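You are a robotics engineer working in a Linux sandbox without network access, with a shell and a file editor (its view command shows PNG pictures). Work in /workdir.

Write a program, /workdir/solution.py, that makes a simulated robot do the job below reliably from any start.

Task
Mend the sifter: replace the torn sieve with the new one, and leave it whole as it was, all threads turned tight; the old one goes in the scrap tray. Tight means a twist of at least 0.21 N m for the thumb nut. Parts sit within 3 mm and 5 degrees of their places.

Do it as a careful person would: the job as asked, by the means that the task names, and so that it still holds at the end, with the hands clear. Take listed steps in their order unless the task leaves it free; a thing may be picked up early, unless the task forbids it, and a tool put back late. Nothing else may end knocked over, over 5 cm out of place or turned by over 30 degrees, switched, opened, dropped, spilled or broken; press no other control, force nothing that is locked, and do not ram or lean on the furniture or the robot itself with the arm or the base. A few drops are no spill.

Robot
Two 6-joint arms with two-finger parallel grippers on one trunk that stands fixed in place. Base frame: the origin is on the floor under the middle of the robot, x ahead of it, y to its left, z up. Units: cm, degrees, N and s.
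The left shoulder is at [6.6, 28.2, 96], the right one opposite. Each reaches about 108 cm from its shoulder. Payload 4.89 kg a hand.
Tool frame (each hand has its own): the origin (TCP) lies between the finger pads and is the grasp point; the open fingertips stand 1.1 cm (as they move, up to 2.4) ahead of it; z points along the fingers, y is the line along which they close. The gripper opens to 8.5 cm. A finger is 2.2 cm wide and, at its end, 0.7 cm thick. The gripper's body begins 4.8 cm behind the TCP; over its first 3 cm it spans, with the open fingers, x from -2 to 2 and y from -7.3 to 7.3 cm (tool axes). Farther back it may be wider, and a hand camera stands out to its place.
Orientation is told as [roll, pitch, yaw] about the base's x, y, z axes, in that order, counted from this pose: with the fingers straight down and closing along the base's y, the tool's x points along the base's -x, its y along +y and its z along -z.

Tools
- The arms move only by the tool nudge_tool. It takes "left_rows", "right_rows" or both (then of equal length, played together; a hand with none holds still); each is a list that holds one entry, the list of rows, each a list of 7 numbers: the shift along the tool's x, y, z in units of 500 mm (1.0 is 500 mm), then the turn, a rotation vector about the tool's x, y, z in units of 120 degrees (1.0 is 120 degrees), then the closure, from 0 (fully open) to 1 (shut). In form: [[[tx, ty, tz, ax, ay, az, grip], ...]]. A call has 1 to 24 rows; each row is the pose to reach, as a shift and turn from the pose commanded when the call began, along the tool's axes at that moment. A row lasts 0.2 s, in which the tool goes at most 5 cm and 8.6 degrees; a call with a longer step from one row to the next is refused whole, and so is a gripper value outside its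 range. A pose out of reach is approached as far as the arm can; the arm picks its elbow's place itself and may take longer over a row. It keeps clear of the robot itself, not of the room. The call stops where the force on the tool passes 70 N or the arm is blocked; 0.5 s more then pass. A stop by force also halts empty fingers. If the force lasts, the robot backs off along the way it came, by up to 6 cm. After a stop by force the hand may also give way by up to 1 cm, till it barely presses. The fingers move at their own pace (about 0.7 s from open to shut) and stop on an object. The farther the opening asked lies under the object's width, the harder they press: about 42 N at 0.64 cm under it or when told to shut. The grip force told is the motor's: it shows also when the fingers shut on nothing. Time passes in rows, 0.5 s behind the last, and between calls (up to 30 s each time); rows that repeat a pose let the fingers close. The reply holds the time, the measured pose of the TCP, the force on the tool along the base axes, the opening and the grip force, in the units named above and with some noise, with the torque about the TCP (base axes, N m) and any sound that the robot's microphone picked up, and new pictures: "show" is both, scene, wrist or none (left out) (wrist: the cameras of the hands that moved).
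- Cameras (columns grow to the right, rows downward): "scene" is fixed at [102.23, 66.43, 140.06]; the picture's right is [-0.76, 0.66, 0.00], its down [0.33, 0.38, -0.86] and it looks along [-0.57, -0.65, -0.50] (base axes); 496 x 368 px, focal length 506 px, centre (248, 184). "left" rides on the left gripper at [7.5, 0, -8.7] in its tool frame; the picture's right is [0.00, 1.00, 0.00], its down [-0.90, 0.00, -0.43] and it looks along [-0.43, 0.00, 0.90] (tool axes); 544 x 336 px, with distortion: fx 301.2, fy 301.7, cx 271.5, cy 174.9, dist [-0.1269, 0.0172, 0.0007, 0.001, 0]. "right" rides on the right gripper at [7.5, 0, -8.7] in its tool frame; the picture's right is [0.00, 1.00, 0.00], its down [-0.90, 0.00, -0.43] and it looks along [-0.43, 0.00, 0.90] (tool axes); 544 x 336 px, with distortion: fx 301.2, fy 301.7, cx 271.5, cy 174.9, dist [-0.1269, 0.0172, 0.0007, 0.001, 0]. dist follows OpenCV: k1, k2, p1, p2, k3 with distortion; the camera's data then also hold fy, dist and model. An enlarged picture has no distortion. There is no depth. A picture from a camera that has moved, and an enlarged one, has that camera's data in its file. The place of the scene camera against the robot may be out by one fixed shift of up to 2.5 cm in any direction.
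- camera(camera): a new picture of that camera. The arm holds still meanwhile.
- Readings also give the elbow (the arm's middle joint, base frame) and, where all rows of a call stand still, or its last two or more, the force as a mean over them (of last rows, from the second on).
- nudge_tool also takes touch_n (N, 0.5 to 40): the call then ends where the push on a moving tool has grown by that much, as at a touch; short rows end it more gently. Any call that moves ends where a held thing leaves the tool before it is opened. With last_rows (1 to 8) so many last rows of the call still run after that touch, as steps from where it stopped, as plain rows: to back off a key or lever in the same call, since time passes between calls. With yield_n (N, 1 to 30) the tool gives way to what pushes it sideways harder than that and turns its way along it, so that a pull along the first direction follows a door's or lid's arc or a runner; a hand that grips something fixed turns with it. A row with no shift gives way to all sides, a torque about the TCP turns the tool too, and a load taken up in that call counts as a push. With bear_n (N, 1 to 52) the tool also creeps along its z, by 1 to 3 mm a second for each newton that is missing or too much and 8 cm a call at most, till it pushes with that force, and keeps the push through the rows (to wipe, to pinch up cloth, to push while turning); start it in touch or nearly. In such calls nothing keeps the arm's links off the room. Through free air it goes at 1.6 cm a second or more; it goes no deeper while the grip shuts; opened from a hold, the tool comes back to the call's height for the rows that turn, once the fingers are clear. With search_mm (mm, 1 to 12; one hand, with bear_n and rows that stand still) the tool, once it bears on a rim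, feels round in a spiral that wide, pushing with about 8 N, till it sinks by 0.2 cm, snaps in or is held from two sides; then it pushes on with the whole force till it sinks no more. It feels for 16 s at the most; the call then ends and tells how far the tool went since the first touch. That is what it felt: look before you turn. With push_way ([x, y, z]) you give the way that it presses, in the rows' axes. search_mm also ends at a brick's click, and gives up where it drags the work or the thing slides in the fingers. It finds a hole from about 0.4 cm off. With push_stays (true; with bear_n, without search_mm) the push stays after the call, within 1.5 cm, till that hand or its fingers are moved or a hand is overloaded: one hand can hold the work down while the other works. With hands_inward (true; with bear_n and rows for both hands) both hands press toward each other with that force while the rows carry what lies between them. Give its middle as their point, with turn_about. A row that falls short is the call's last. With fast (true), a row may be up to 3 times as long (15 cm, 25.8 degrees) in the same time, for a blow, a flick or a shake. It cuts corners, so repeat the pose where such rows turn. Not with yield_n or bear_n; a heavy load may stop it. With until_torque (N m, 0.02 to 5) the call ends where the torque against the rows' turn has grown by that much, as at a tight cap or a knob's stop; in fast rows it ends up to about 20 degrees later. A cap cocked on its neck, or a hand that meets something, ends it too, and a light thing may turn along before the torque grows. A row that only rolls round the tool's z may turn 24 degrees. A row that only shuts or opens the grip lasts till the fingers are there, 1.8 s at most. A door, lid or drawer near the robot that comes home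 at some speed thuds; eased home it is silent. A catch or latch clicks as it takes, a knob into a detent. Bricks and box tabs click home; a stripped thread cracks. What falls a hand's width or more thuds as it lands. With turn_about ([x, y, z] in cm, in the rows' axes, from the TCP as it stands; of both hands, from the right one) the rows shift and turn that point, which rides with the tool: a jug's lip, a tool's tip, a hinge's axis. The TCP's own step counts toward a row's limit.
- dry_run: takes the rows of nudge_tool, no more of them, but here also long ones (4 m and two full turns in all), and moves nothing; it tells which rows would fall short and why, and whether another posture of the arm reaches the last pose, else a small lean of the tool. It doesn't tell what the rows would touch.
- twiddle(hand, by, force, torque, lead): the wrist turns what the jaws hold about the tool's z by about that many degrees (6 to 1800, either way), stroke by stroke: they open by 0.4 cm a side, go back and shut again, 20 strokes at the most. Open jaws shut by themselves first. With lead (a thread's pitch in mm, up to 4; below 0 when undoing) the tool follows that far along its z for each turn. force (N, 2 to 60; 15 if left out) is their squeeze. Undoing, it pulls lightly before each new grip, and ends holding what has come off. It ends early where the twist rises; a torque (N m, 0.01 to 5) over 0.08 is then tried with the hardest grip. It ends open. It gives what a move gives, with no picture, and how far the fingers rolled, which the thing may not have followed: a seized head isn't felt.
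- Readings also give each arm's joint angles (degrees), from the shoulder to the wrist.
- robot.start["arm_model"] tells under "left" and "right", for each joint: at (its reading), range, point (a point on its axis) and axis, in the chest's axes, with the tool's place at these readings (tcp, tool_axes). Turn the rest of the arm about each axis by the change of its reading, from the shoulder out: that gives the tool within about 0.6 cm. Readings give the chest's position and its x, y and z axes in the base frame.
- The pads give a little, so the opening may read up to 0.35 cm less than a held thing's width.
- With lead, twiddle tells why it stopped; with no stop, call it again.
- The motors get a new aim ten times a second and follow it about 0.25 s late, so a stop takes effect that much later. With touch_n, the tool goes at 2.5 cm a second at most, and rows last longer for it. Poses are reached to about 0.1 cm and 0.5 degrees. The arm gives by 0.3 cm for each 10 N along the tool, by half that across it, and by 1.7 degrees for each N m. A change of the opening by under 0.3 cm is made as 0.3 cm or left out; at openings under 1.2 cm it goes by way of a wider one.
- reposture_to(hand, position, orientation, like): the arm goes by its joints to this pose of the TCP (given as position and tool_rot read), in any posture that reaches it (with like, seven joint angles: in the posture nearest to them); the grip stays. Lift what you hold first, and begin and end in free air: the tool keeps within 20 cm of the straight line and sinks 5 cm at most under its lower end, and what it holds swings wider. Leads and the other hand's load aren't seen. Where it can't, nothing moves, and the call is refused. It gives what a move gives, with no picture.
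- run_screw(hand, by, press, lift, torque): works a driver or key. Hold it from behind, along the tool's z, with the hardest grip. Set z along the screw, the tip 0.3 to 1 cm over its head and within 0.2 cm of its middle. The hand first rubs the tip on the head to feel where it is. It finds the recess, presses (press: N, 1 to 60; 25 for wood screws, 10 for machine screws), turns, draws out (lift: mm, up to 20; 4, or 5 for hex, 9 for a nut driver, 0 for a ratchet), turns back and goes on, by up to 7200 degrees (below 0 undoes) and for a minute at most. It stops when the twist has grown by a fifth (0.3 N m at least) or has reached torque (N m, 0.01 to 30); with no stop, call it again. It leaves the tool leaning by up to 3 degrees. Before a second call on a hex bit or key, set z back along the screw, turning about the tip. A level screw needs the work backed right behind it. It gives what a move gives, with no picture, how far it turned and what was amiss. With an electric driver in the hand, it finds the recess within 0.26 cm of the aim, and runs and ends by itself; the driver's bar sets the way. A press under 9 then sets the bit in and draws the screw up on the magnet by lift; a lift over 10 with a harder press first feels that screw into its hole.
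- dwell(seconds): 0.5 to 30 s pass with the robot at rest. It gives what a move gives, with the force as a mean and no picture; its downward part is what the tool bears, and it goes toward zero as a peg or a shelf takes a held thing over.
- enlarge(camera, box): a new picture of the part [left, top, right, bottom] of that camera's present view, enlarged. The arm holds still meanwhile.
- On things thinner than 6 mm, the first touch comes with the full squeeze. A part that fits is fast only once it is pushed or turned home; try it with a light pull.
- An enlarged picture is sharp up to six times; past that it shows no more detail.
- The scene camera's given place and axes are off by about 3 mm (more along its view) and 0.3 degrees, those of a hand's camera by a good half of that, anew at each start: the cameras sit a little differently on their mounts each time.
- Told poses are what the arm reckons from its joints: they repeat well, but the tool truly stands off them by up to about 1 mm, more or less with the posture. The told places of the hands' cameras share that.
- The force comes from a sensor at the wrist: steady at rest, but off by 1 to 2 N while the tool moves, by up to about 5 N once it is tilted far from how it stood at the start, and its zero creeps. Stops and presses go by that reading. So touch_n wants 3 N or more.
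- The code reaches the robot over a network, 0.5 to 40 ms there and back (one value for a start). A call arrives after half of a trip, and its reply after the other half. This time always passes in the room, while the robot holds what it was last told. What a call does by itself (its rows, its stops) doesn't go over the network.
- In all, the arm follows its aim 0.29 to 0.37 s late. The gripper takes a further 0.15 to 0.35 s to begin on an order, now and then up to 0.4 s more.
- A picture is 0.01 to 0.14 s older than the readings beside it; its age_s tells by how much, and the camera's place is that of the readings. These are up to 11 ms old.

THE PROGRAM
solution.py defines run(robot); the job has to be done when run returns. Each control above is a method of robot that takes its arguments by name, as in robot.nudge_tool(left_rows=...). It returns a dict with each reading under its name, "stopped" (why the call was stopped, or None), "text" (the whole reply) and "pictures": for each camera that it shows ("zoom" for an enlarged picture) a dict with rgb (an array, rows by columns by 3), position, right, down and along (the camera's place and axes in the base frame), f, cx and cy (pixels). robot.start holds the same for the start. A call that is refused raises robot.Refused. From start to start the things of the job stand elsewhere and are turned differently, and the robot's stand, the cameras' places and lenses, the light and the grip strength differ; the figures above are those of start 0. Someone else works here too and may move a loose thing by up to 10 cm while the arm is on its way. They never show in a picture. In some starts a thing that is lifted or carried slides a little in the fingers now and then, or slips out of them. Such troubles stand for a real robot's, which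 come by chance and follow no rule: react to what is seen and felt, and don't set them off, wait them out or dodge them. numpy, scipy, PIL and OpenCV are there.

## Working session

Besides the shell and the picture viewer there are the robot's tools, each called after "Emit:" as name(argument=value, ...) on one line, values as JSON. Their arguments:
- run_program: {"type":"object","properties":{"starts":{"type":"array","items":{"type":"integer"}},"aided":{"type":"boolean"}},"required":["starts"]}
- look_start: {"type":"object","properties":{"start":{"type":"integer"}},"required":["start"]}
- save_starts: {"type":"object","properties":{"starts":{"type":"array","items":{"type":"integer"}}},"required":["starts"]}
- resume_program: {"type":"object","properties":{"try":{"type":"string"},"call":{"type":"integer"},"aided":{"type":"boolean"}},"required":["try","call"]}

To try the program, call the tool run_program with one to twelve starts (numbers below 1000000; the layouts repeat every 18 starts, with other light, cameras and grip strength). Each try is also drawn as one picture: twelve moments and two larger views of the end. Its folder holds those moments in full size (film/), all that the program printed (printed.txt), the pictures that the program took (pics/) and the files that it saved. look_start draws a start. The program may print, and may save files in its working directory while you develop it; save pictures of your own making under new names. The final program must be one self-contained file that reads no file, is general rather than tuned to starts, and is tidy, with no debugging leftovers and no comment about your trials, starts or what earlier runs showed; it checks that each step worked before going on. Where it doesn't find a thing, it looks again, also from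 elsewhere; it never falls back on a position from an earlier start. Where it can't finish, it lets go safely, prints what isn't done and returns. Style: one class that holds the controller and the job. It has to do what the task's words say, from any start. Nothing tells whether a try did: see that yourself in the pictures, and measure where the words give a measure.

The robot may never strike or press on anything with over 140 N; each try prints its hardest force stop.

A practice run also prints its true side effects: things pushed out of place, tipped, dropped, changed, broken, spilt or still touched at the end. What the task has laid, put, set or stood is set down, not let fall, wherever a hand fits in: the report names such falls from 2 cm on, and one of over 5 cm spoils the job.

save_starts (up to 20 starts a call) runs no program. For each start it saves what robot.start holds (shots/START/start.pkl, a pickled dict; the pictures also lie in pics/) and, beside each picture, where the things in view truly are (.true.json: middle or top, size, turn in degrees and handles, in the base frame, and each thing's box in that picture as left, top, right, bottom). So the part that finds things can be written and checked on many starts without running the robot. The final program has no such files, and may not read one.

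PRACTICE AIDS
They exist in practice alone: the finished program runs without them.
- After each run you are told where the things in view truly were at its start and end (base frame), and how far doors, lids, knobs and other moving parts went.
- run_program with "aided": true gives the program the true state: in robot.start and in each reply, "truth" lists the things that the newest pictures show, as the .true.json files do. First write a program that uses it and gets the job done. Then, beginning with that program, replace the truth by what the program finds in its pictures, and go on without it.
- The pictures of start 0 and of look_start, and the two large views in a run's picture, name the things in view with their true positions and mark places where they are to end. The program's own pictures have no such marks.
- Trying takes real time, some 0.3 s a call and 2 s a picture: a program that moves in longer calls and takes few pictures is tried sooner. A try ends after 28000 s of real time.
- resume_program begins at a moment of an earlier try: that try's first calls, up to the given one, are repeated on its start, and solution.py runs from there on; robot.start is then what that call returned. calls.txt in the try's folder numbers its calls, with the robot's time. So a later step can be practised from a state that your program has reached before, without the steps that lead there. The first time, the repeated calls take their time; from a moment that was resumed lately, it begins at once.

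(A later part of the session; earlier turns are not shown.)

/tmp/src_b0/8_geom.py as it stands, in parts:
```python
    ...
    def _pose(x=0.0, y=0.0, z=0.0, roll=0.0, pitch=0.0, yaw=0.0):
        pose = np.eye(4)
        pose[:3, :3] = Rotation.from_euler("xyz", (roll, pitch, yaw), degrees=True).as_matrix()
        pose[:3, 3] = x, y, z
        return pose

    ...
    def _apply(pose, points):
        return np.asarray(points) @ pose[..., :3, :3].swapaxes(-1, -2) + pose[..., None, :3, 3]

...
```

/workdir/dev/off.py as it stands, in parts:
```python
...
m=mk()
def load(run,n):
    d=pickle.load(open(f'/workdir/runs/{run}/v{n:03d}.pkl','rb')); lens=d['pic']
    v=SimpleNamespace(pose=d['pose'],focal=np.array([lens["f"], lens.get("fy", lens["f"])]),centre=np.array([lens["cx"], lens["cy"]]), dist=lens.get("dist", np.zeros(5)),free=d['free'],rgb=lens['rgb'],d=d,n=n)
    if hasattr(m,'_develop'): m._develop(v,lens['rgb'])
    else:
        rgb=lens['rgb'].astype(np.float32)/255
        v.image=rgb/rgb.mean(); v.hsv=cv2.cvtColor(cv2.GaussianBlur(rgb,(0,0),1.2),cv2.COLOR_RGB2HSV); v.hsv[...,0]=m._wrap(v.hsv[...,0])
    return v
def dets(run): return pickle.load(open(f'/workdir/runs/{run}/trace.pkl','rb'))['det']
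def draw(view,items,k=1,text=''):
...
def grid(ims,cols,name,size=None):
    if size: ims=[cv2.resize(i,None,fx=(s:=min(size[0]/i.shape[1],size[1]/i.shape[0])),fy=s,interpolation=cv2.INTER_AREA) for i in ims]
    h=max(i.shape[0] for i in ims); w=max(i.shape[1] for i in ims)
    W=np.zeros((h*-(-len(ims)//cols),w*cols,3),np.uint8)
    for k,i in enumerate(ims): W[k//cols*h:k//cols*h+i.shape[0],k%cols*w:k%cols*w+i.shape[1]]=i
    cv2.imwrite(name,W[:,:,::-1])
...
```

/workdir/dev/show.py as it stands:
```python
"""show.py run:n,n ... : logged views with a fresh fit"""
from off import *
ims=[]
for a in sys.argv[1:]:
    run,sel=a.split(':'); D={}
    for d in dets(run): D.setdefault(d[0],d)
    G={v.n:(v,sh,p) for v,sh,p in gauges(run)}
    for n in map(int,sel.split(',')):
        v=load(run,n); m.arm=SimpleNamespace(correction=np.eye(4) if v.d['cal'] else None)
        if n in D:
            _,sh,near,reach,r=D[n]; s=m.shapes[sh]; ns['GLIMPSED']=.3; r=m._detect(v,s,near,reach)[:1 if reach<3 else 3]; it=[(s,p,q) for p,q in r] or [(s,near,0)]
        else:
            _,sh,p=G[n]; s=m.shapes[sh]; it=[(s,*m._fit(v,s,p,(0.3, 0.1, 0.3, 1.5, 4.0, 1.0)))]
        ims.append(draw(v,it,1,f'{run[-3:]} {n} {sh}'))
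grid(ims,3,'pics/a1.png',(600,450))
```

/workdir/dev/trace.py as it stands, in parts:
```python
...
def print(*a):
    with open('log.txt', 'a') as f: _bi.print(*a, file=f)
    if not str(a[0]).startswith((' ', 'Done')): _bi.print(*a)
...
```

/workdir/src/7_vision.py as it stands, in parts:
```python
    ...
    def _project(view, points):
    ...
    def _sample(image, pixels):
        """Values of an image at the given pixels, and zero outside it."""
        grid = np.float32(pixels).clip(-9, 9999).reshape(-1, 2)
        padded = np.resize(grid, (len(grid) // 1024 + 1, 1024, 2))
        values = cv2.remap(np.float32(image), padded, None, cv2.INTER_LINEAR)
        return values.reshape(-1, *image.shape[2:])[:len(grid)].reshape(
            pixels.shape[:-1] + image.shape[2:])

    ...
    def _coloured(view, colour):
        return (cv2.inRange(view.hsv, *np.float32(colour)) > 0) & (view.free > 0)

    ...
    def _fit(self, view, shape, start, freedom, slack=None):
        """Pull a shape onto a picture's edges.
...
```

```bash
cd /workdir && N=14 python dev/rep.py 037 | grep -v "^    \[" | grep -v "could not\|something is not" | cut -c1-190
```

```text
== 037_start3018 done 13 twist []
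   182.0 c93 set_down(<58.00 20.00 77.60|140.0>) -> 0.35 <57.85 20.10 78.83|0.4 0.0 140.4> F[0.1, -0.1, 0.3] T0.0 w2.93/20
   315.9 GAUGE second nut <-0.20 -0.04 0.33|-0.0 0.2 -0.0> q0.91/0.91 w3.00 v34
   326.1 c173 set_down(<74.00 34.00 77.60|160.0>) -> 0.35 <73.75 34.01 78.75|0.1 -0.1 159.9> F[0.1, -1.0, 0.0] T0.0 w3.00/20
   668.5 c363 set_down(<75.72 15.95 95.10|-58.3> 2.30) -> 0.24 <75.70 15.98 96.36|0.3 0.2 -57.9> F[1.0, -0.8, -0.2] T-0.02 w2.58/24
== 037_start3020 done 13 twist []
   339.8 GAUGE clamp bar <0.03 -0.02 -0.37|-0.0 1.5 0.1> q1.00/1.00 w2.60 v36
   392.8 GAUGE upper sieve <-0.00 0.07 -0.44|0.2 -0.6 -0.0> q0.90/0.90 w0.40 v45
   467.1 GAUGE torn sieve <-0.04 -0.03 -1.11|-1.0 -0.0 0.0> q0.57/0.92 w0.44 v58
   534.8 c288 detect(view67 sieve <84.06 31.98 79.90|-60.0> 1.50 False) -> ()
   536.7 c290 detect(view68 sieve <84.06 31.98 79.90|-60.0> 1.50 False) -> ()
   546.0 c293 detect(view69 sieve <84.06 31.98 79.90|-60.0> 1.50 False) -> ()
   Trying again to put on the upper sieve: the upper sieve is not where it was
   FOUND upper sieve sieve <87.74 26.63 79.90|0.0> views 70-71 39s red(87.7 26.6 77.9 y-55 t0)
   c327 NOTE ['stopped in row 1 (left hand): the held thing left the tool; the commanded pose is now the measured one']
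   Trying again to put on the lid: the lid has slipped out of the fingers
   FOUND lid lid <71.92 40.07 79.00|0.0> views 80-81 29s sieve(71.9 40.1 77.5 y-60 t0)
   696.8 GAUGE clamp bar <0.05 -0.04 -0.54|0.0 0.7 0.0> q1.00/1.00 w2.60 v92
   MOVED red sieve (array([84. , 32. , 77.9]), 286, -59.0) [87.7 26.6 77.9] 287 -55.0
== 037_start3023 done 13 twist []
   859.5 c449 set_down(<79.91 3.94 95.10|-51.4> 2.30) -> 0.24 <79.91 3.92 96.52|0.4 -0.6 -50.8> F[-0.5, -0.2, 1.1] T-0.02 w2.60/19
== 037_start3024 done 13 twist []
   c258 NOTE ['stopped in row 3 (left hand): the held thing left the tool; the commanded pose is now the measured one']
   Trying again to put on the new sieve: the new sieve has slipped out of the fingers
   FOUND new sieve sieve <36.57 32.44 79.90|0.0> views 60-61 62s new(36.6 32.5 77.9 y-113 t0)
   Trying again to put on the upper sieve: the fingers have missed the upper sieve
   FOUND upper sieve sieve <73.01 38.90 79.90|0.0> views 69-70 50s red(73.0 38.9 77.9 y-39 t0)
   MOVED red sieve (array([71. , 31.9, 77.9]), 286, -41.0) [73.  38.9 77.9] 287 -39.0
== 037_start3025 done 13 twist []
== 037_start3026 done 13 twist []
   405.8 GAUGE upper sieve <0.07 0.15 -0.45|1.0 -0.6 0.1> q0.64/0.85 w0.39 v45
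   452.6 GAUGE torn sieve <0.00 0.00 0.00|-0.0> q0.27/0.51 w0.44 v51
   457.2 GAUGE torn sieve <0.01 -0.17 -1.28|0.1 -0.2 -0.0> q0.38/0.95 w0.39 v52
   468.1 c248 detect(view54 sieve <50.20 37.21 79.90|0.0> 1.50 False) -> ()
   469.9 c250 detect(view55 sieve <50.20 37.21 79.90|0.0> 1.50 False) -> ()
   479.4 c253 detect(view56 sieve <50.20 37.21 79.90|0.0> 1.50 False) -> ()
   Trying again to put on the new sieve: the new sieve is not where it was
   FOUND new sieve sieve <52.55 44.02 79.90|0.0> views 57-58 46s new(52.6 44.0 77.9 y56 t0)
   MOVED new sieve (array([50.2, 37.3, 77.9]), 245, 60.0) [52.6 44.  77.9] 246 56.0
== 037_start3027 done 13 twist []
   184.1 c95 set_down(<46.00 25.00 77.60|160.0>) -> 0.25 <45.78 25.08 78.79|0.5 0.0 159.8> F[-0.1, 0.6, 0.1] T0.0 w2.92/17
   321.9 c167 set_down(<54.00 28.00 77.60|160.0>) -> 0.23 <53.86 28.04 78.79|-0.2 -0.1 160.2> F[-0.3, 0.7, 0.9] T0.03 w2.96/21
   605.2 GAUGE clamp bar <0.11 -0.04 0.06|0.2 7.1 0.3> q1.00/1.00 w2.60 v77
   605.2 c336 set_down(<56.01 10.11 95.10|-15.0> 2.30) -> 2.48 <56.01 10.05 97.59|-0.1 -0.4 -14.5> F[0.0, 0.4, 1.3] T0.02 w2.60/21
   Trying again to put on the clamp bar: the clamp bar does not go home
== 037_start3028 done 13 twist []
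   444.2 GAUGE torn sieve <-0.15 0.25 -0.33|-0.5 0.6 0.0> q0.81/0.92 w0.42 v51
   451.7 c242 set_down(<79.96 -11.90 80.30|5.0>) -> 0.39 <79.83 -7.26 81.25|0.3 0.0 4.6> F[1.0, -0.1, 0.6] T0.03 w0.42/35
   490.7 c264 set_down(<61.06 11.26 88.10|68.7> 0.70) -> 0.28 <65.55 9.64 88.65|0.6 0.7 68.8> F[0.7, -0.7, 0.6] T0.02 w0.46/34
   c344 NOTE ['stopped in row 3 (left hand): the held thing left the tool; the commanded pose is now the measured one']
   Trying again to screw the first nut tight: the first nut has slipped out of the fingers
   FOUND first nut nut <57.54 27.88 77.60|0.0> views 81-82 66s thumb(65.9 29.1 76.8 y-43 t0) thumb(57.5 27.9 76.8 y-5 t0)
== 037_start3029 done 13 twist []
   561.6 GAUGE new sieve <-0.02 0.01 -0.57|-0.2 -0.4 0.0> q0.90/0.90 w0.44 v65
== 037_start3030 done 0 twist []
== 037_start3031 done 13 twist []
   505.0 GAUGE torn sieve <-0.30 -0.22 0.07|0.3 0.3 0.0> q0.75/0.89 w0.48 v63
== 037_start3032 done 13 twist []
   c159 NOTE ['stopped in row 8 (left hand): the held thing left the tool; the commanded pose is now the measured one']
   Trying again to unscrew the second nut: the second nut has slipped out of the fingers
   FOUND second nut nut <69.98 32.08 77.60|0.1> views 31-32 41s thumb(60.0 32.1 76.8 y97 t0) thumb(70.0 32.1 76.8 y82 t0)
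   378.9 GAUGE second nut <-0.01 -0.03 -0.57|-0.0 0.8 -0.0> q1.00/1.00 w2.90 v36
   557.8 c286 detect(view65 sieve <64.91 40.98 79.90|20.0> 1.50 False) -> ()
   559.6 c288 detect(view66 sieve <64.91 40.98 79.90|20.0> 1.50 False) -> ()
   563.6 c290 detect(view67 sieve <64.91 40.98 79.90|20.0> 1.50 False) -> ()
   Trying again to put on the upper sieve: the upper sieve is not where it was
   FOUND upper sieve sieve <71.96 44.66 79.90|-0.0> views 68-69 16s red(71.9 44.7 77.9 y24 t0)
   599.6 GAUGE upper sieve <0.00 -0.01 -0.54|-0.4 0.5 0.0> q0.91/0.91 w0.38 v73
   c323 NOTE ['stopped in row 3 (left hand): the held thing left the tool; the commanded pose is now the measured one']
   Trying again to put on the lid: the lid has slipped out of the fingers
   FOUND lid lid <50.95 36.82 79.00|0.0> views 78-79 38s sieve(51.0 37.0 77.5 y18 t0)
   MOVED red sieve (array([65. , 41. , 77.9]), 284, 19.0) [71.9 44.7 77.9] 285 24.0
```

```bash
cd /workdir && cat dev/off.py | head -50; cd dev && python show.py 037_start3030:0,1,3 
```

```text
import sys,pickle,json,time,numpy as np,cv2,glob,os
sys.path.insert(0,'dev')
from types import SimpleNamespace
ns={}; exec(compile(''.join(open(p).read() for p in sorted(glob.glob('/workdir/src/*.py'))),'sol','exec'),ns)
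M=ns['SifterMender']
def mk():
    m=M.__new__(M); m.shapes=m._make_shapes(); return m
m=mk()
def load(run,n):
    d=pickle.load(open(f'/workdir/runs/{run}/v{n:03d}.pkl','rb')); lens=d['pic']
    v=SimpleNamespace(pose=d['pose'],focal=np.array([lens["f"], lens.get("fy", lens["f"])]),centre=np.array([lens["cx"], lens["cy"]]), dist=lens.get("dist", np.zeros(5)),free=d['free'],rgb=lens['rgb'],d=d,n=n)
    if hasattr(m,'_develop'): m._develop(v,lens['rgb'])
    else:
        rgb=lens['rgb'].astype(np.float32)/255
        v.image=rgb/rgb.mean(); v.hsv=cv2.cvtColor(cv2.GaussianBlur(rgb,(0,0),1.2),cv2.COLOR_RGB2HSV); v.hsv[...,0]=m._wrap(v.hsv[...,0])
    return v
def dets(run): return pickle.load(open(f'/workdir/runs/{run}/trace.pkl','rb'))['det']
def draw(view,items,k=1,text=''):
    im=view.rgb.copy(); im[view.free==0]=im[view.free==0]*.6+np.array([0,0,90])
    im=cv2.resize(im,None,fx=k,fy=k,interpolation=cv2.INTER_CUBIC)
    for shape,pose,q in items:
        px,n,sh=m._outline(view,shape,pose)
        for p in px[sh]: cv2.circle(im,tuple(np.int32((p+.5)*k*16-8)),20,(0,255,0) if q>.7 else (255,0,255),-1,cv2.LINE_AA,4)
        c=m._project(view,pose[:3,3]); cv2.putText(im,'%.2f'%q,tuple(np.int32(c*k)+[8,0]),0,.6,(0,255,255),2)
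    cv2.putText(im,text,(5,18),0,.6,(255,255,0),2)
    return im
def grid(ims,cols,name,size=None):
    if size: ims=[cv2.resize(i,None,fx=(s:=min(size[0]/i.shape[1],size[1]/i.shape[0])),fy=s,interpolation=cv2.INTER_AREA) for i in ims]
    h=max(i.shape[0] for i in ims); w=max(i.shape[1] for i in ims)
    W=np.zeros((h*-(-len(ims)//cols),w*cols,3),np.uint8)
    for k,i in enumerate(ims): W[k//cols*h:k//cols*h+i.shape[0],k%cols*w:k%cols*w+i.shape[1]]=i
    cv2.imwrite(name,W[:,:,::-1])
def gauges(run):
    used={d[0] for d in dets(run)}
    for f in sorted(glob.glob(f'/workdir/runs/{run}/v*.pkl')):
        n=int(f[-7:-4])
        if n not in used:
            v=load(run,n); d=v.d
            if d['held']: yield v,{'cla':'bar','lid':'lid','tor':'torn sieve','upp':'sieve','new':'sieve'}.get(d['held'][:3],'nut'),d['hand']@np.linalg.inv(d['grip'])
```

View /workdir/pics/a1.png

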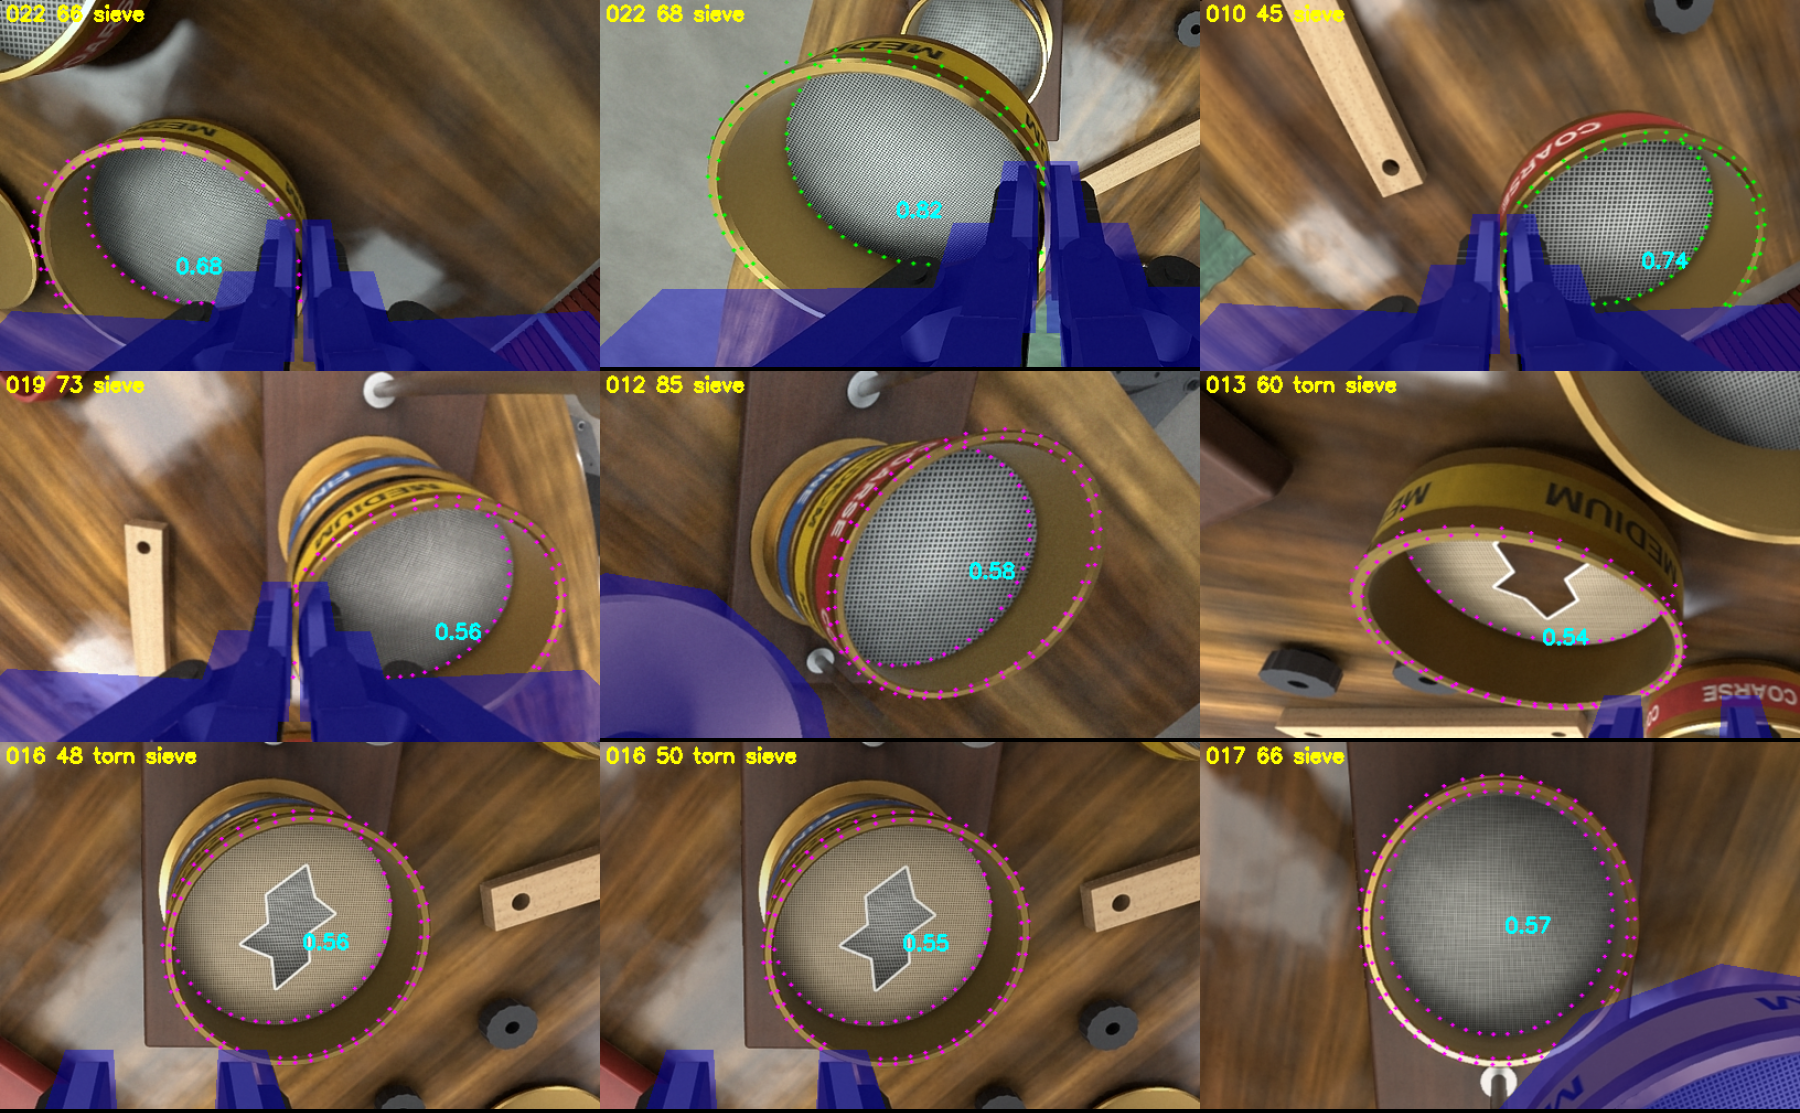

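```bash
cd /workdir && cat > /tmp/s1.py <<'EOF'
import sys; sys.path.insert(0,'/workdir/dev')
from off import *
ims=[]
for n in (0,1,3):
    v=load('037_start3030',n); m.arm=SimpleNamespace(correction=None)
    s=m.shapes['sieve']; p=m._pose(66.9,40.7,79.9)
    ims.append(draw(v,[(s,*m._fit(v,s,p,(1,1,.3,0,0,0)))],1,str(n)))
    px=m._project(v,m._apply(p,s.probes)); print(m._sample(v.hsv,px).round(2))
    print(v.rgb.reshape(-1,3).mean(0))
for n in (0,1,3):
    v=load('037_start3030',n); ims.append(np.repeat(m._coloured(v,s.colour)[...,None]*255,3,2).astype(np.uint8))
grid(ims,3,'/workdir/pics/a1.png',(600,450))
EOF
python /tmp/s1.py
```

```text
[[17.74  0.26  0.73]
 [16.94  0.26  0.73]
 [16.98  0.25  0.73]
 [17.27  0.26  0.71]
 [17.39  0.26  0.73]
 [17.34  0.26  0.75]
 [17.3   0.25  0.75]
 [17.49  0.26  0.73]]
[137.83266588 101.91983434  84.65073529]
[[16.93  0.26  0.7 ]
 [17.41  0.26  0.72]
 [17.25  0.26  0.73]
 [17.64  0.26  0.71]
 [17.26  0.26  0.74]
 [17.24  0.26  0.72]
 [16.92  0.25  0.74]
 [17.55  0.26  0.71]]
[135.49747243  94.87901567  74.47064842]
[[17.44  0.26  0.75]
 [17.52  0.26  0.76]
 [17.53  0.26  0.73]
 [17.45  0.25  0.75]
 [17.65  0.26  0.76]
 [17.48  0.26  0.78]
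 [16.82  0.26  0.78]
 [17.69  0.26  0.75]]
[148.12221529 104.97873993  81.81339176]
```

View /workdir/pics/a1.png

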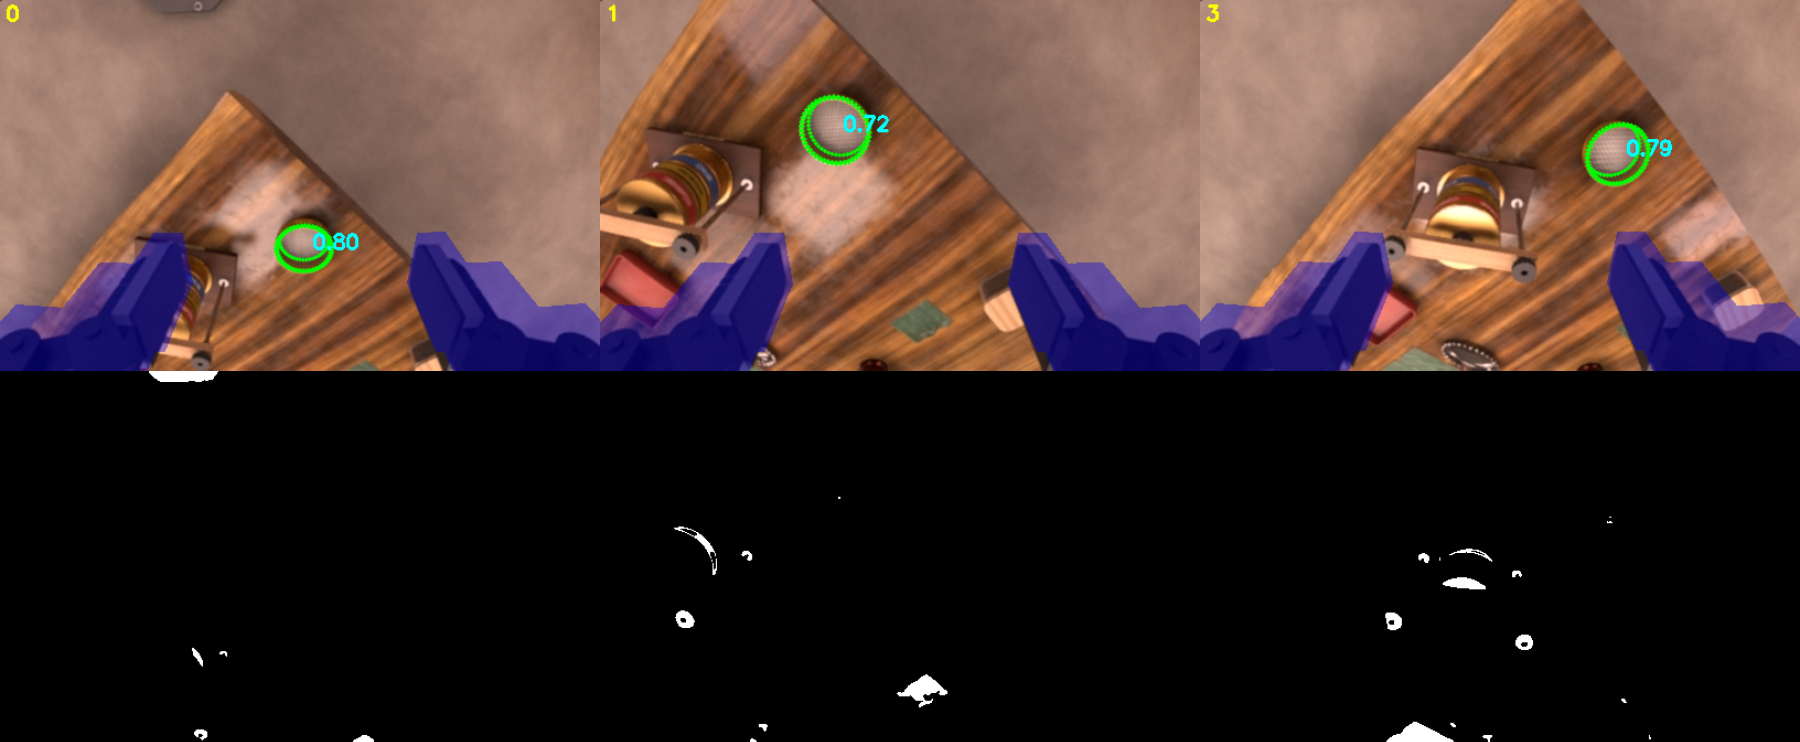

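```bash
cd /workdir && ls shots | wc -l; ls shots | tr '\n' ' '; ls runs | awk -F_start '{print $2}' | sort -un | tr '\n' ' '; python - <<'EOF'
import sys; sys.path.insert(0,'/workdir/dev')
from off import *
ims=[]
for r in ['037_start3030','037_start3031','037_start3023','036_start3010','036_start3015','036_start3019']:
    v=load(r,1); ims.append(v.rgb)
grid(ims,3,'/workdir/pics/a1.png',(600,450))
EOF
```

```text
18
0 1 10 11 12 13 14 15 16 17 2 3 4 5 6 7 8 9 0 100 103 109 115 119 125 1082 1083 1084 1085 1086 1089 2016 2024 2028 2030 2031 2032 3000 3001 3002 3003 3004 3005 3006 3007 3008 3009 3010 3011 3012 3013 3014 3015 3016 3017 3018 3019 3020 3021 3022 3023 3024 3025 3026 3027 3028 3029 3030 3031 3032 
```

View /workdir/pics/a1.png

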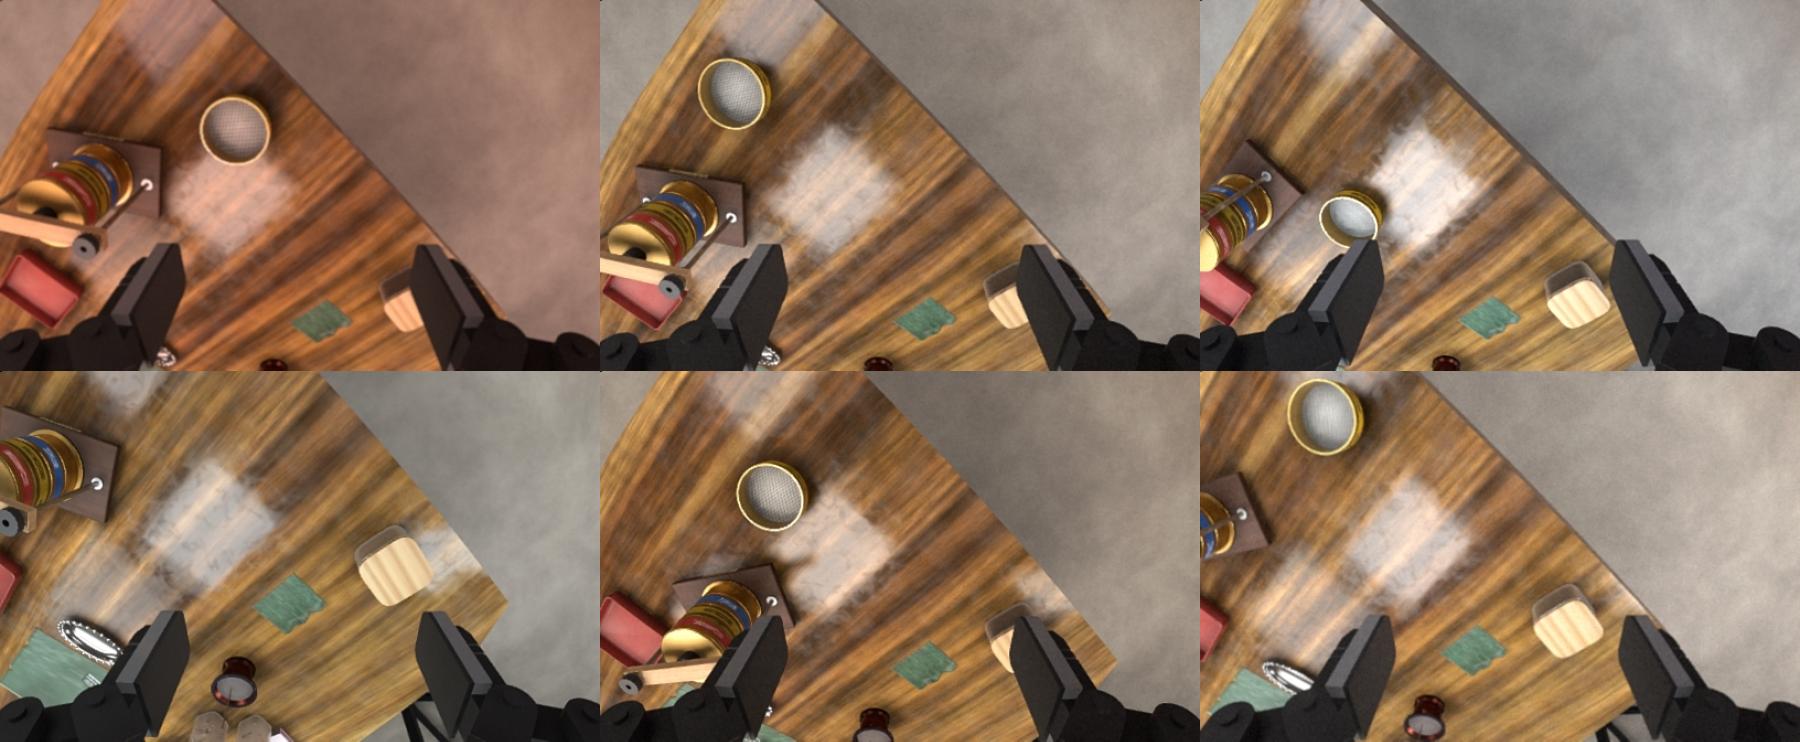

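```bash
cd /workdir && cat > /tmp/wb.py <<'EOF'
import sys; sys.path.insert(0,'/workdir/dev')
from off import *
import colorsys
seen={}
for d in sorted(glob.glob('/workdir/runs/*')):
    if os.path.exists(d+'/trace.pkl') and os.path.exists(d+'/v005.pkl') and os.path.exists(d+'/ck0.pkl'): seen[d.split('start')[1]]=os.path.basename(d)
rows=[]
for st,r in seen.items():
    try: D=dets(r)
    except Exception as e: continue
    v=load(r,1)
    fm=cv2.erode(np.uint8(v.free==0),np.ones((15,15),np.uint8))>0
    px=v.rgb[fm].astype(float); lum=px.sum(1)
    fin=np.median(px,0); fin2=px[(lum>np.percentile(lum,10))&(lum<np.percentile(lum,80))].mean(0)
    out={}
    for n,sh,near,reach,res in D:
        if res and res[0][1]>.75 and reach<3 and sh in m.shapes:
            w=load(r,n)
            if w.d['arm']!='left': continue
            p=m._project(w,m._apply(res[0][0],m.shapes[sh].probes)); ok=m._sample(w.free,p)>.99
            if ok.sum()>2: out.setdefault(sh,[]).append(np.median(m._sample(cv2.GaussianBlur(w.rgb.astype(np.float32),(0,0),1.2),p)[ok],0))
    rows.append((st,fin2,out,v.rgb.reshape(-1,3).mean(0)))
pickle.dump(rows,open('/tmp/wb.pkl','wb'))
def hs(c): h,s,v=colorsys.rgb_to_hsv(*c); return ((h*360+180)%360-180,s)
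for st,f,out,mean in rows:
    g=f/f[1]
    print(st,f.round(0),g.round(2),' '.join('%s %.2f,%.2f'%(k[:4],*(np.median(out[k],0)/np.median(out[k],0)[1])[[0,2]]) for k in ('sieve','nut','bar') if k in out))
EOF
python /tmp/wb.py
```

```text
115 [42. 39. 36.] [1.08 1.   0.93] siev 0.99,0.96 nut 0.99,0.97 bar 1.19,0.74
125 [46. 43. 41.] [1.08 1.   0.96] siev 0.99,0.98 nut 0.98,0.98 bar 1.12,0.76
1082 [34. 31. 29.] [1.1  1.   0.94] siev 1.02,0.95 nut 1.02,0.98 bar 1.23,0.74
1083 [57. 49. 42.] [1.15 1.   0.85] siev 1.07,0.91 nut 1.07,0.92 bar 1.20,0.75
1084 [39. 37. 34.] [1.08 1.   0.93] siev 1.00,0.94 nut 1.00,0.98 bar 1.21,0.74
1085 [40. 37. 39.] [1.06 1.   1.04] siev 1.00,1.02 nut 0.98,1.09 bar 1.20,0.80
1086 [36. 31. 30.] [1.13 1.   0.94] siev 1.02,0.97 nut 1.02,0.99 bar 1.20,0.76
1089 [38. 36. 34.] [1.06 1.   0.95] siev 0.99,0.97 nut 0.98,1.01 bar 1.18,0.78
2016 [31. 28. 27.] [1.1  1.   0.96] siev 1.01,0.98 nut 1.02,1.01 bar 1.22,0.75
2024 [47. 43. 43.] [1.08 1.   0.99] siev 1.01,0.99 nut 1.01,1.03 bar 1.17,0.80
2028 [30. 29. 28.] [1.05 1.   0.97] siev 0.99,0.98 nut 0.97,1.01 bar 1.17,0.78
2030 [45. 41. 40.] [1.07 1.   0.97] siev 1.01,0.98 nut 1.01,1.02 bar 1.22,0.77
2031 [40. 37. 36.] [1.1  1.   0.99] siev 1.01,0.98 nut 1.02,1.03 bar 1.22,0.76
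2032 [35. 34. 35.] [1.04 1.   1.03] siev 0.99,1.02 nut 0.98,1.07 bar 1.15,0.83
3000 [39. 38. 37.] [1.03 1.   0.97] siev 0.97,0.97 nut 0.96,1.01 bar 1.17,0.76
3001 [43. 41. 38.] [1.07 1.   0.94] siev 1.01,0.94 nut 1.01,0.98 bar 1.19,0.74
3002 [37. 33. 30.] [1.13 1.   0.91] siev 1.05,0.94 nut 1.05,0.97 bar 1.27,0.72
3003 [45. 39. 37.] [1.15 1.   0.95] siev 1.04,0.97 nut 1.06,0.99 bar 1.17,0.75
3004 [46. 46. 47.] [1.   1.   1.03] siev 0.97,1.01 nut 0.94,1.07 bar 1.05,0.86
3005 [38. 35. 35.] [1.08 1.   1.  ] siev 0.99,0.99 nut 0.98,1.04 bar 1.17,0.79
3006 [44. 40. 37.] [1.11 1.   0.93] siev 1.02,0.97 nut 1.03,0.98 bar 1.17,0.76
3007 [41. 38. 39.] [1.08 1.   1.04] siev 1.01,1.01 nut 1.00,1.08 bar 1.19,0.82
3008 [39. 36. 33.] [1.11 1.   0.93] siev 1.02,0.95 nut 1.03,0.98 bar 1.23,0.73
3009 [37. 35. 34.] [1.06 1.   0.96] siev 0.99,0.96 nut 0.99,1.01 bar 1.16,0.78
3010 [39. 37. 37.] [1.04 1.   0.98] siev 0.98,0.97 nut 0.98,1.03 bar 1.18,0.77
3011 [36. 33. 32.] [1.09 1.   0.96] siev 1.01,0.97 nut 1.00,1.01 bar 1.21,0.77
3012 [34. 33. 33.] [1.05 1.   1.01] siev 0.97,1.00 nut 0.95,1.06 bar 1.16,0.79
3013 [44. 40. 39.] [1.11 1.   0.97] siev 1.01,0.97 nut 1.00,1.02 bar 1.21,0.76
3014 [32. 28. 27.] [1.12 1.   0.94] siev 1.03,0.95 nut 1.02,1.00 bar 1.23,0.77
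3015 [41. 36. 33.] [1.14 1.   0.93] siev 1.03,0.97 nut 1.05,0.98 bar 1.26,0.73
3016 [33. 31. 30.] [1.06 1.   0.97] siev 1.00,0.97 nut 0.98,1.00 bar 1.18,0.78
3017 [37. 34. 32.] [1.07 1.   0.93] siev 1.00,0.94 nut 0.99,0.98 bar 1.19,0.77
3018 [36. 35. 37.] [1.02 1.   1.04] siev 0.97,1.03 nut 0.96,1.09 bar 1.14,0.83
3019 [50. 47. 46.] [1.07 1.   0.98] siev 1.00,0.98 nut 0.99,1.01 bar 1.19,0.77
3020 [52. 48. 47.] [1.09 1.   0.98] siev 1.01,0.99 nut 1.02,1.02 bar 1.05,0.79
3021 [46. 41. 41.] [1.13 1.   1.01] siev 1.04,1.01 nut 1.04,1.07 bar 1.26,0.79
3022 [35. 34. 32.] [1.05 1.   0.94] siev 0.98,0.96 nut 0.97,0.99 bar 1.16,0.78
3023 [41. 39. 40.] [1.07 1.   1.03] siev 0.99,1.01 nut 0.96,1.06 bar 1.15,0.82
3024 [39. 37. 37.] [1.04 1.   0.98] siev 0.98,1.00 nut 0.96,1.04 bar 1.15,0.78
3025 [42. 39. 38.] [1.07 1.   0.98] siev 0.99,0.98 nut 0.98,1.02 bar 1.20,0.77
3026 [46. 42. 40.] [1.09 1.   0.94] siev 1.01,0.98 nut 0.99,1.00 bar 1.20,0.77
3027 [28. 27. 26.] [1.07 1.   0.96] siev 0.99,0.97 nut 0.98,1.02 bar 1.15,0.80
3028 [46. 44. 44.] [1.04 1.   0.99] siev 0.98,1.00 nut 0.97,1.03 bar 1.18,0.78
3029 [34. 32. 30.] [1.06 1.   0.95] siev 0.99,0.96 nut 0.99,1.00 bar 1.16,0.78
3030 [44. 31. 28.] [1.41 1.   0.89] 
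3031 [45. 40. 38.] [1.15 1.   0.95] siev 1.03,0.96 nut 1.02,1.01 bar 1.24,0.75
3032 [31. 30. 29.] [1.06 1.   0.98] siev 0.99,0.97 nut 0.98,1.03 bar 1.19,0.78
```

Emit:
save_starts(starts=[5000,5001,5002,5003,5004,5005,5006,5007,5008,5009,5010,5011,5012,5013,5014,5015,5016,5017,5018,3030])

```text
shots/5000: start.pkl, pics/000_scene.true.json, pics/000_right.true.json, pics/000_left.true.json
shots/5001: start.pkl, pics/000_scene.true.json, pics/000_right.true.json, pics/000_left.true.json
shots/5002: start.pkl, pics/000_scene.true.json, pics/000_right.true.json, pics/000_left.true.json
shots/5003: start.pkl, pics/000_scene.true.json, pics/000_right.true.json, pics/000_left.true.json
shots/5004: start.pkl, pics/000_scene.true.json, pics/000_right.true.json, pics/000_left.true.json
shots/5005: start.pkl, pics/000_scene.true.json, pics/000_right.true.json, pics/000_left.true.json
shots/5006: start.pkl, pics/000_scene.true.json, pics/000_right.true.json, pics/000_left.true.json
shots/5007: start.pkl, pics/000_scene.true.json, pics/000_right.true.json, pics/000_left.true.json
shots/5008: start.pkl, pics/000_scene.true.json, pics/000_right.true.json, pics/000_left.true.json
shots/5009: start.pkl, pics/000_scene.true.json, pics/000_right.true.json, pics/000_left.true.json
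shots/5010: start.pkl, pics/000_scene.true.json, pics/000_right.true.json, pics/000_left.true.json
shots/5011: start.pkl, pics/000_scene.true.json, pics/000_right.true.json, pics/000_left.true.json
shots/5012: start.pkl, pics/000_scene.true.json, pics/000_right.true.json, pics/000_left.true.json
shots/5013: start.pkl, pics/000_scene.true.json, pics/000_right.true.json, pics/000_left.true.json
shots/5014: start.pkl, pics/000_scene.true.json, pics/000_right.true.json, pics/000_left.true.json
shots/5015: start.pkl, pics/000_scene.true.json, pics/000_right.true.json, pics/000_left.true.json
shots/5016: start.pkl, pics/000_scene.true.json, pics/000_right.true.json, pics/000_left.true.json
shots/5017: start.pkl, pics/000_scene.true.json, pics/000_right.true.json, pics/000_left.true.json
shots/5018: start.pkl, pics/000_scene.true.json, pics/000_right.true.json, pics/000_left.true.json
shots/3030: start.pkl, pics/000_scene.true.json, pics/000_right.true.json, pics/000_left.true.json
```

Emit:
save_starts(starts=[5020,5021,5022,5023,5024,5025,5026,5027,5028,5029,5030,5031,5032,5033,5034,5035,5036,5037,5038,5039])

```text
shots/5020: start.pkl, pics/000_scene.true.json, pics/000_right.true.json, pics/000_left.true.json
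shots/5021: start.pkl, pics/000_scene.true.json, pics/000_right.true.json, pics/000_left.true.json
shots/5022: start.pkl, pics/000_scene.true.json, pics/000_right.true.json, pics/000_left.true.json
shots/5023: start.pkl, pics/000_scene.true.json, pics/000_right.true.json, pics/000_left.true.json
shots/5024: start.pkl, pics/000_scene.true.json, pics/000_right.true.json, pics/000_left.true.json
shots/5025: start.pkl, pics/000_scene.true.json, pics/000_right.true.json, pics/000_left.true.json
shots/5026: start.pkl, pics/000_scene.true.json, pics/000_right.true.json, pics/000_left.true.json
shots/5027: start.pkl, pics/000_scene.true.json, pics/000_right.true.json, pics/000_left.true.json
shots/5028: start.pkl, pics/000_scene.true.json, pics/000_right.true.json, pics/000_left.true.json
shots/5029: start.pkl, pics/000_scene.true.json, pics/000_right.true.json, pics/000_left.true.json
shots/5030: start.pkl, pics/000_scene.true.json, pics/000_right.true.json, pics/000_left.true.json
shots/5031: start.pkl, pics/000_scene.true.json, pics/000_right.true.json, pics/000_left.true.json
shots/5032: start.pkl, pics/000_scene.true.json, pics/000_right.true.json, pics/000_left.true.json
shots/5033: start.pkl, pics/000_scene.true.json, pics/000_right.true.json, pics/000_left.true.json
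shots/5034: start.pkl, pics/000_scene.true.json, pics/000_right.true.json, pics/000_left.true.json
shots/5035: start.pkl, pics/000_scene.true.json, pics/000_right.true.json, pics/000_left.true.json
shots/5036: start.pkl, pics/000_scene.true.json, pics/000_right.true.json, pics/000_left.true.json
shots/5037: start.pkl, pics/000_scene.true.json, pics/000_right.true.json, pics/000_left.true.json
shots/5038: start.pkl, pics/000_scene.true.json, pics/000_right.true.json, pics/000_left.true.json
shots/5039: start.pkl, pics/000_scene.true.json, pics/000_right.true.json, pics/000_left.true.json
```

Emit:
save_starts(starts=[5040,5041,5042,5043,5044,5045,5046,5047,5048,5049,5050,5051,5052,5053,5054,5055,5056,5057,5058,5059])

```text
shots/5040: start.pkl, pics/000_scene.true.json, pics/000_right.true.json, pics/000_left.true.json
shots/5041: start.pkl, pics/000_scene.true.json, pics/000_right.true.json, pics/000_left.true.json
shots/5042: start.pkl, pics/000_scene.true.json, pics/000_right.true.json, pics/000_left.true.json
shots/5043: start.pkl, pics/000_scene.true.json, pics/000_right.true.json, pics/000_left.true.json
shots/5044: start.pkl, pics/000_scene.true.json, pics/000_right.true.json, pics/000_left.true.json
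shots/5045: start.pkl, pics/000_scene.true.json, pics/000_right.true.json, pics/000_left.true.json
shots/5046: start.pkl, pics/000_scene.true.json, pics/000_right.true.json, pics/000_left.true.json
shots/5047: start.pkl, pics/000_scene.true.json, pics/000_right.true.json, pics/000_left.true.json
shots/5048: start.pkl, pics/000_scene.true.json, pics/000_right.true.json, pics/000_left.true.json
shots/5049: start.pkl, pics/000_scene.true.json, pics/000_right.true.json, pics/000_left.true.json
shots/5050: start.pkl, pics/000_scene.true.json, pics/000_right.true.json, pics/000_left.true.json
shots/5051: start.pkl, pics/000_scene.true.json, pics/000_right.true.json, pics/000_left.true.json
shots/5052: start.pkl, pics/000_scene.true.json, pics/000_right.true.json, pics/000_left.true.json
shots/5053: start.pkl, pics/000_scene.true.json, pics/000_right.true.json, pics/000_left.true.json
shots/5054: start.pkl, pics/000_scene.true.json, pics/000_right.true.json, pics/000_left.true.json
shots/5055: start.pkl, pics/000_scene.true.json, pics/000_right.true.json, pics/000_left.true.json
shots/5056: start.pkl, pics/000_scene.true.json, pics/000_right.true.json, pics/000_left.true.json
shots/5057: start.pkl, pics/000_scene.true.json, pics/000_right.true.json, pics/000_left.true.json
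shots/5058: start.pkl, pics/000_scene.true.json, pics/000_right.true.json, pics/000_left.true.json
shots/5059: start.pkl, pics/000_scene.true.json, pics/000_right.true.json, pics/000_left.true.json
```

Emit:
save_starts(starts=[5060,5061,5062,5063,5064,5065,5066,5067,5068,5069,5070,5071,5072,5073,5074,5075,5076,5077,5078,5079])

```text
shots/5060: start.pkl, pics/000_scene.true.json, pics/000_right.true.json, pics/000_left.true.json
shots/5061: start.pkl, pics/000_scene.true.json, pics/000_right.true.json, pics/000_left.true.json
shots/5062: start.pkl, pics/000_scene.true.json, pics/000_right.true.json, pics/000_left.true.json
shots/5063: start.pkl, pics/000_scene.true.json, pics/000_right.true.json, pics/000_left.true.json
shots/5064: start.pkl, pics/000_scene.true.json, pics/000_right.true.json, pics/000_left.true.json
shots/5065: start.pkl, pics/000_scene.true.json, pics/000_right.true.json, pics/000_left.true.json
shots/5066: start.pkl, pics/000_scene.true.json, pics/000_right.true.json, pics/000_left.true.json
shots/5067: start.pkl, pics/000_scene.true.json, pics/000_right.true.json, pics/000_left.true.json
shots/5068: start.pkl, pics/000_scene.true.json, pics/000_right.true.json, pics/000_left.true.json
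shots/5069: start.pkl, pics/000_scene.true.json, pics/000_right.true.json, pics/000_left.true.json
shots/5070: start.pkl, pics/000_scene.true.json, pics/000_right.true.json, pics/000_left.true.json
shots/5071: start.pkl, pics/000_scene.true.json, pics/000_right.true.json, pics/000_left.true.json
shots/5072: start.pkl, pics/000_scene.true.json, pics/000_right.true.json, pics/000_left.true.json
shots/5073: start.pkl, pics/000_scene.true.json, pics/000_right.true.json, pics/000_left.true.json
shots/5074: start.pkl, pics/000_scene.true.json, pics/000_right.true.json, pics/000_left.true.json
shots/5075: start.pkl, pics/000_scene.true.json, pics/000_right.true.json, pics/000_left.true.json
shots/5076: start.pkl, pics/000_scene.true.json, pics/000_right.true.json, pics/000_left.true.json
shots/5077: start.pkl, pics/000_scene.true.json, pics/000_right.true.json, pics/000_left.true.json
shots/5078: start.pkl, pics/000_scene.true.json, pics/000_right.true.json, pics/000_left.true.json
shots/5079: start.pkl, pics/000_scene.true.json, pics/000_right.true.json, pics/000_left.true.json
```

Emit:
save_starts(starts=[5080,5081,5082,5083,5084,5085,5086,5087,5088,5089,5090,5091,5092,5093,5094,5095,5096,5097,5098,5099])

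```text
shots/5080: start.pkl, pics/000_scene.true.json, pics/000_right.true.json, pics/000_left.true.json
shots/5081: start.pkl, pics/000_scene.true.json, pics/000_right.true.json, pics/000_left.true.json
shots/5082: start.pkl, pics/000_scene.true.json, pics/000_right.true.json, pics/000_left.true.json
shots/5083: start.pkl, pics/000_scene.true.json, pics/000_right.true.json, pics/000_left.true.json
shots/5084: start.pkl, pics/000_scene.true.json, pics/000_right.true.json, pics/000_left.true.json
shots/5085: start.pkl, pics/000_scene.true.json, pics/000_right.true.json, pics/000_left.true.json
shots/5086: start.pkl, pics/000_scene.true.json, pics/000_right.true.json, pics/000_left.true.json
shots/5087: start.pkl, pics/000_scene.true.json, pics/000_right.true.json, pics/000_left.true.json
shots/5088: start.pkl, pics/000_scene.true.json, pics/000_right.true.json, pics/000_left.true.json
shots/5089: start.pkl, pics/000_scene.true.json, pics/000_right.true.json, pics/000_left.true.json
shots/5090: start.pkl, pics/000_scene.true.json, pics/000_right.true.json, pics/000_left.true.json
shots/5091: start.pkl, pics/000_scene.true.json, pics/000_right.true.json, pics/000_left.true.json
shots/5092: start.pkl, pics/000_scene.true.json, pics/000_right.true.json, pics/000_left.true.json
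shots/5093: start.pkl, pics/000_scene.true.json, pics/000_right.true.json, pics/000_left.true.json
shots/5094: start.pkl, pics/000_scene.true.json, pics/000_right.true.json, pics/000_left.true.json
shots/5095: start.pkl, pics/000_scene.true.json, pics/000_right.true.json, pics/000_left.true.json
shots/5096: start.pkl, pics/000_scene.true.json, pics/000_right.true.json, pics/000_left.true.json
shots/5097: start.pkl, pics/000_scene.true.json, pics/000_right.true.json, pics/000_left.true.json
shots/5098: start.pkl, pics/000_scene.true.json, pics/000_right.true.json, pics/000_left.true.json
shots/5099: start.pkl, pics/000_scene.true.json, pics/000_right.true.json, pics/000_left.true.json
```

Emit:
save_starts(starts=[5100,5101,5102,5103,5104,5105,5106,5107,5108,5109,5110,5111,5112,5113,5114,5115,5116,5117,5118,5119])

```text
shots/5100: start.pkl, pics/000_scene.true.json, pics/000_right.true.json, pics/000_left.true.json
shots/5101: start.pkl, pics/000_scene.true.json, pics/000_right.true.json, pics/000_left.true.json
shots/5102: start.pkl, pics/000_scene.true.json, pics/000_right.true.json, pics/000_left.true.json
shots/5103: start.pkl, pics/000_scene.true.json, pics/000_right.true.json, pics/000_left.true.json
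shots/5104: start.pkl, pics/000_scene.true.json, pics/000_right.true.json, pics/000_left.true.json
shots/5105: start.pkl, pics/000_scene.true.json, pics/000_right.true.json, pics/000_left.true.json
shots/5106: start.pkl, pics/000_scene.true.json, pics/000_right.true.json, pics/000_left.true.json
shots/5107: start.pkl, pics/000_scene.true.json, pics/000_right.true.json, pics/000_left.true.json
shots/5108: start.pkl, pics/000_scene.true.json, pics/000_right.true.json, pics/000_left.true.json
shots/5109: start.pkl, pics/000_scene.true.json, pics/000_right.true.json, pics/000_left.true.json
shots/5110: start.pkl, pics/000_scene.true.json, pics/000_right.true.json, pics/000_left.true.json
shots/5111: start.pkl, pics/000_scene.true.json, pics/000_right.true.json, pics/000_left.true.json
shots/5112: start.pkl, pics/000_scene.true.json, pics/000_right.true.json, pics/000_left.true.json
shots/5113: start.pkl, pics/000_scene.true.json, pics/000_right.true.json, pics/000_left.true.json
shots/5114: start.pkl, pics/000_scene.true.json, pics/000_right.true.json, pics/000_left.true.json
shots/5115: start.pkl, pics/000_scene.true.json, pics/000_right.true.json, pics/000_left.true.json
shots/5116: start.pkl, pics/000_scene.true.json, pics/000_right.true.json, pics/000_left.true.json
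shots/5117: start.pkl, pics/000_scene.true.json, pics/000_right.true.json, pics/000_left.true.json
shots/5118: start.pkl, pics/000_scene.true.json, pics/000_right.true.json, pics/000_left.true.json
shots/5119: start.pkl, pics/000_scene.true.json, pics/000_right.true.json, pics/000_left.true.json
```

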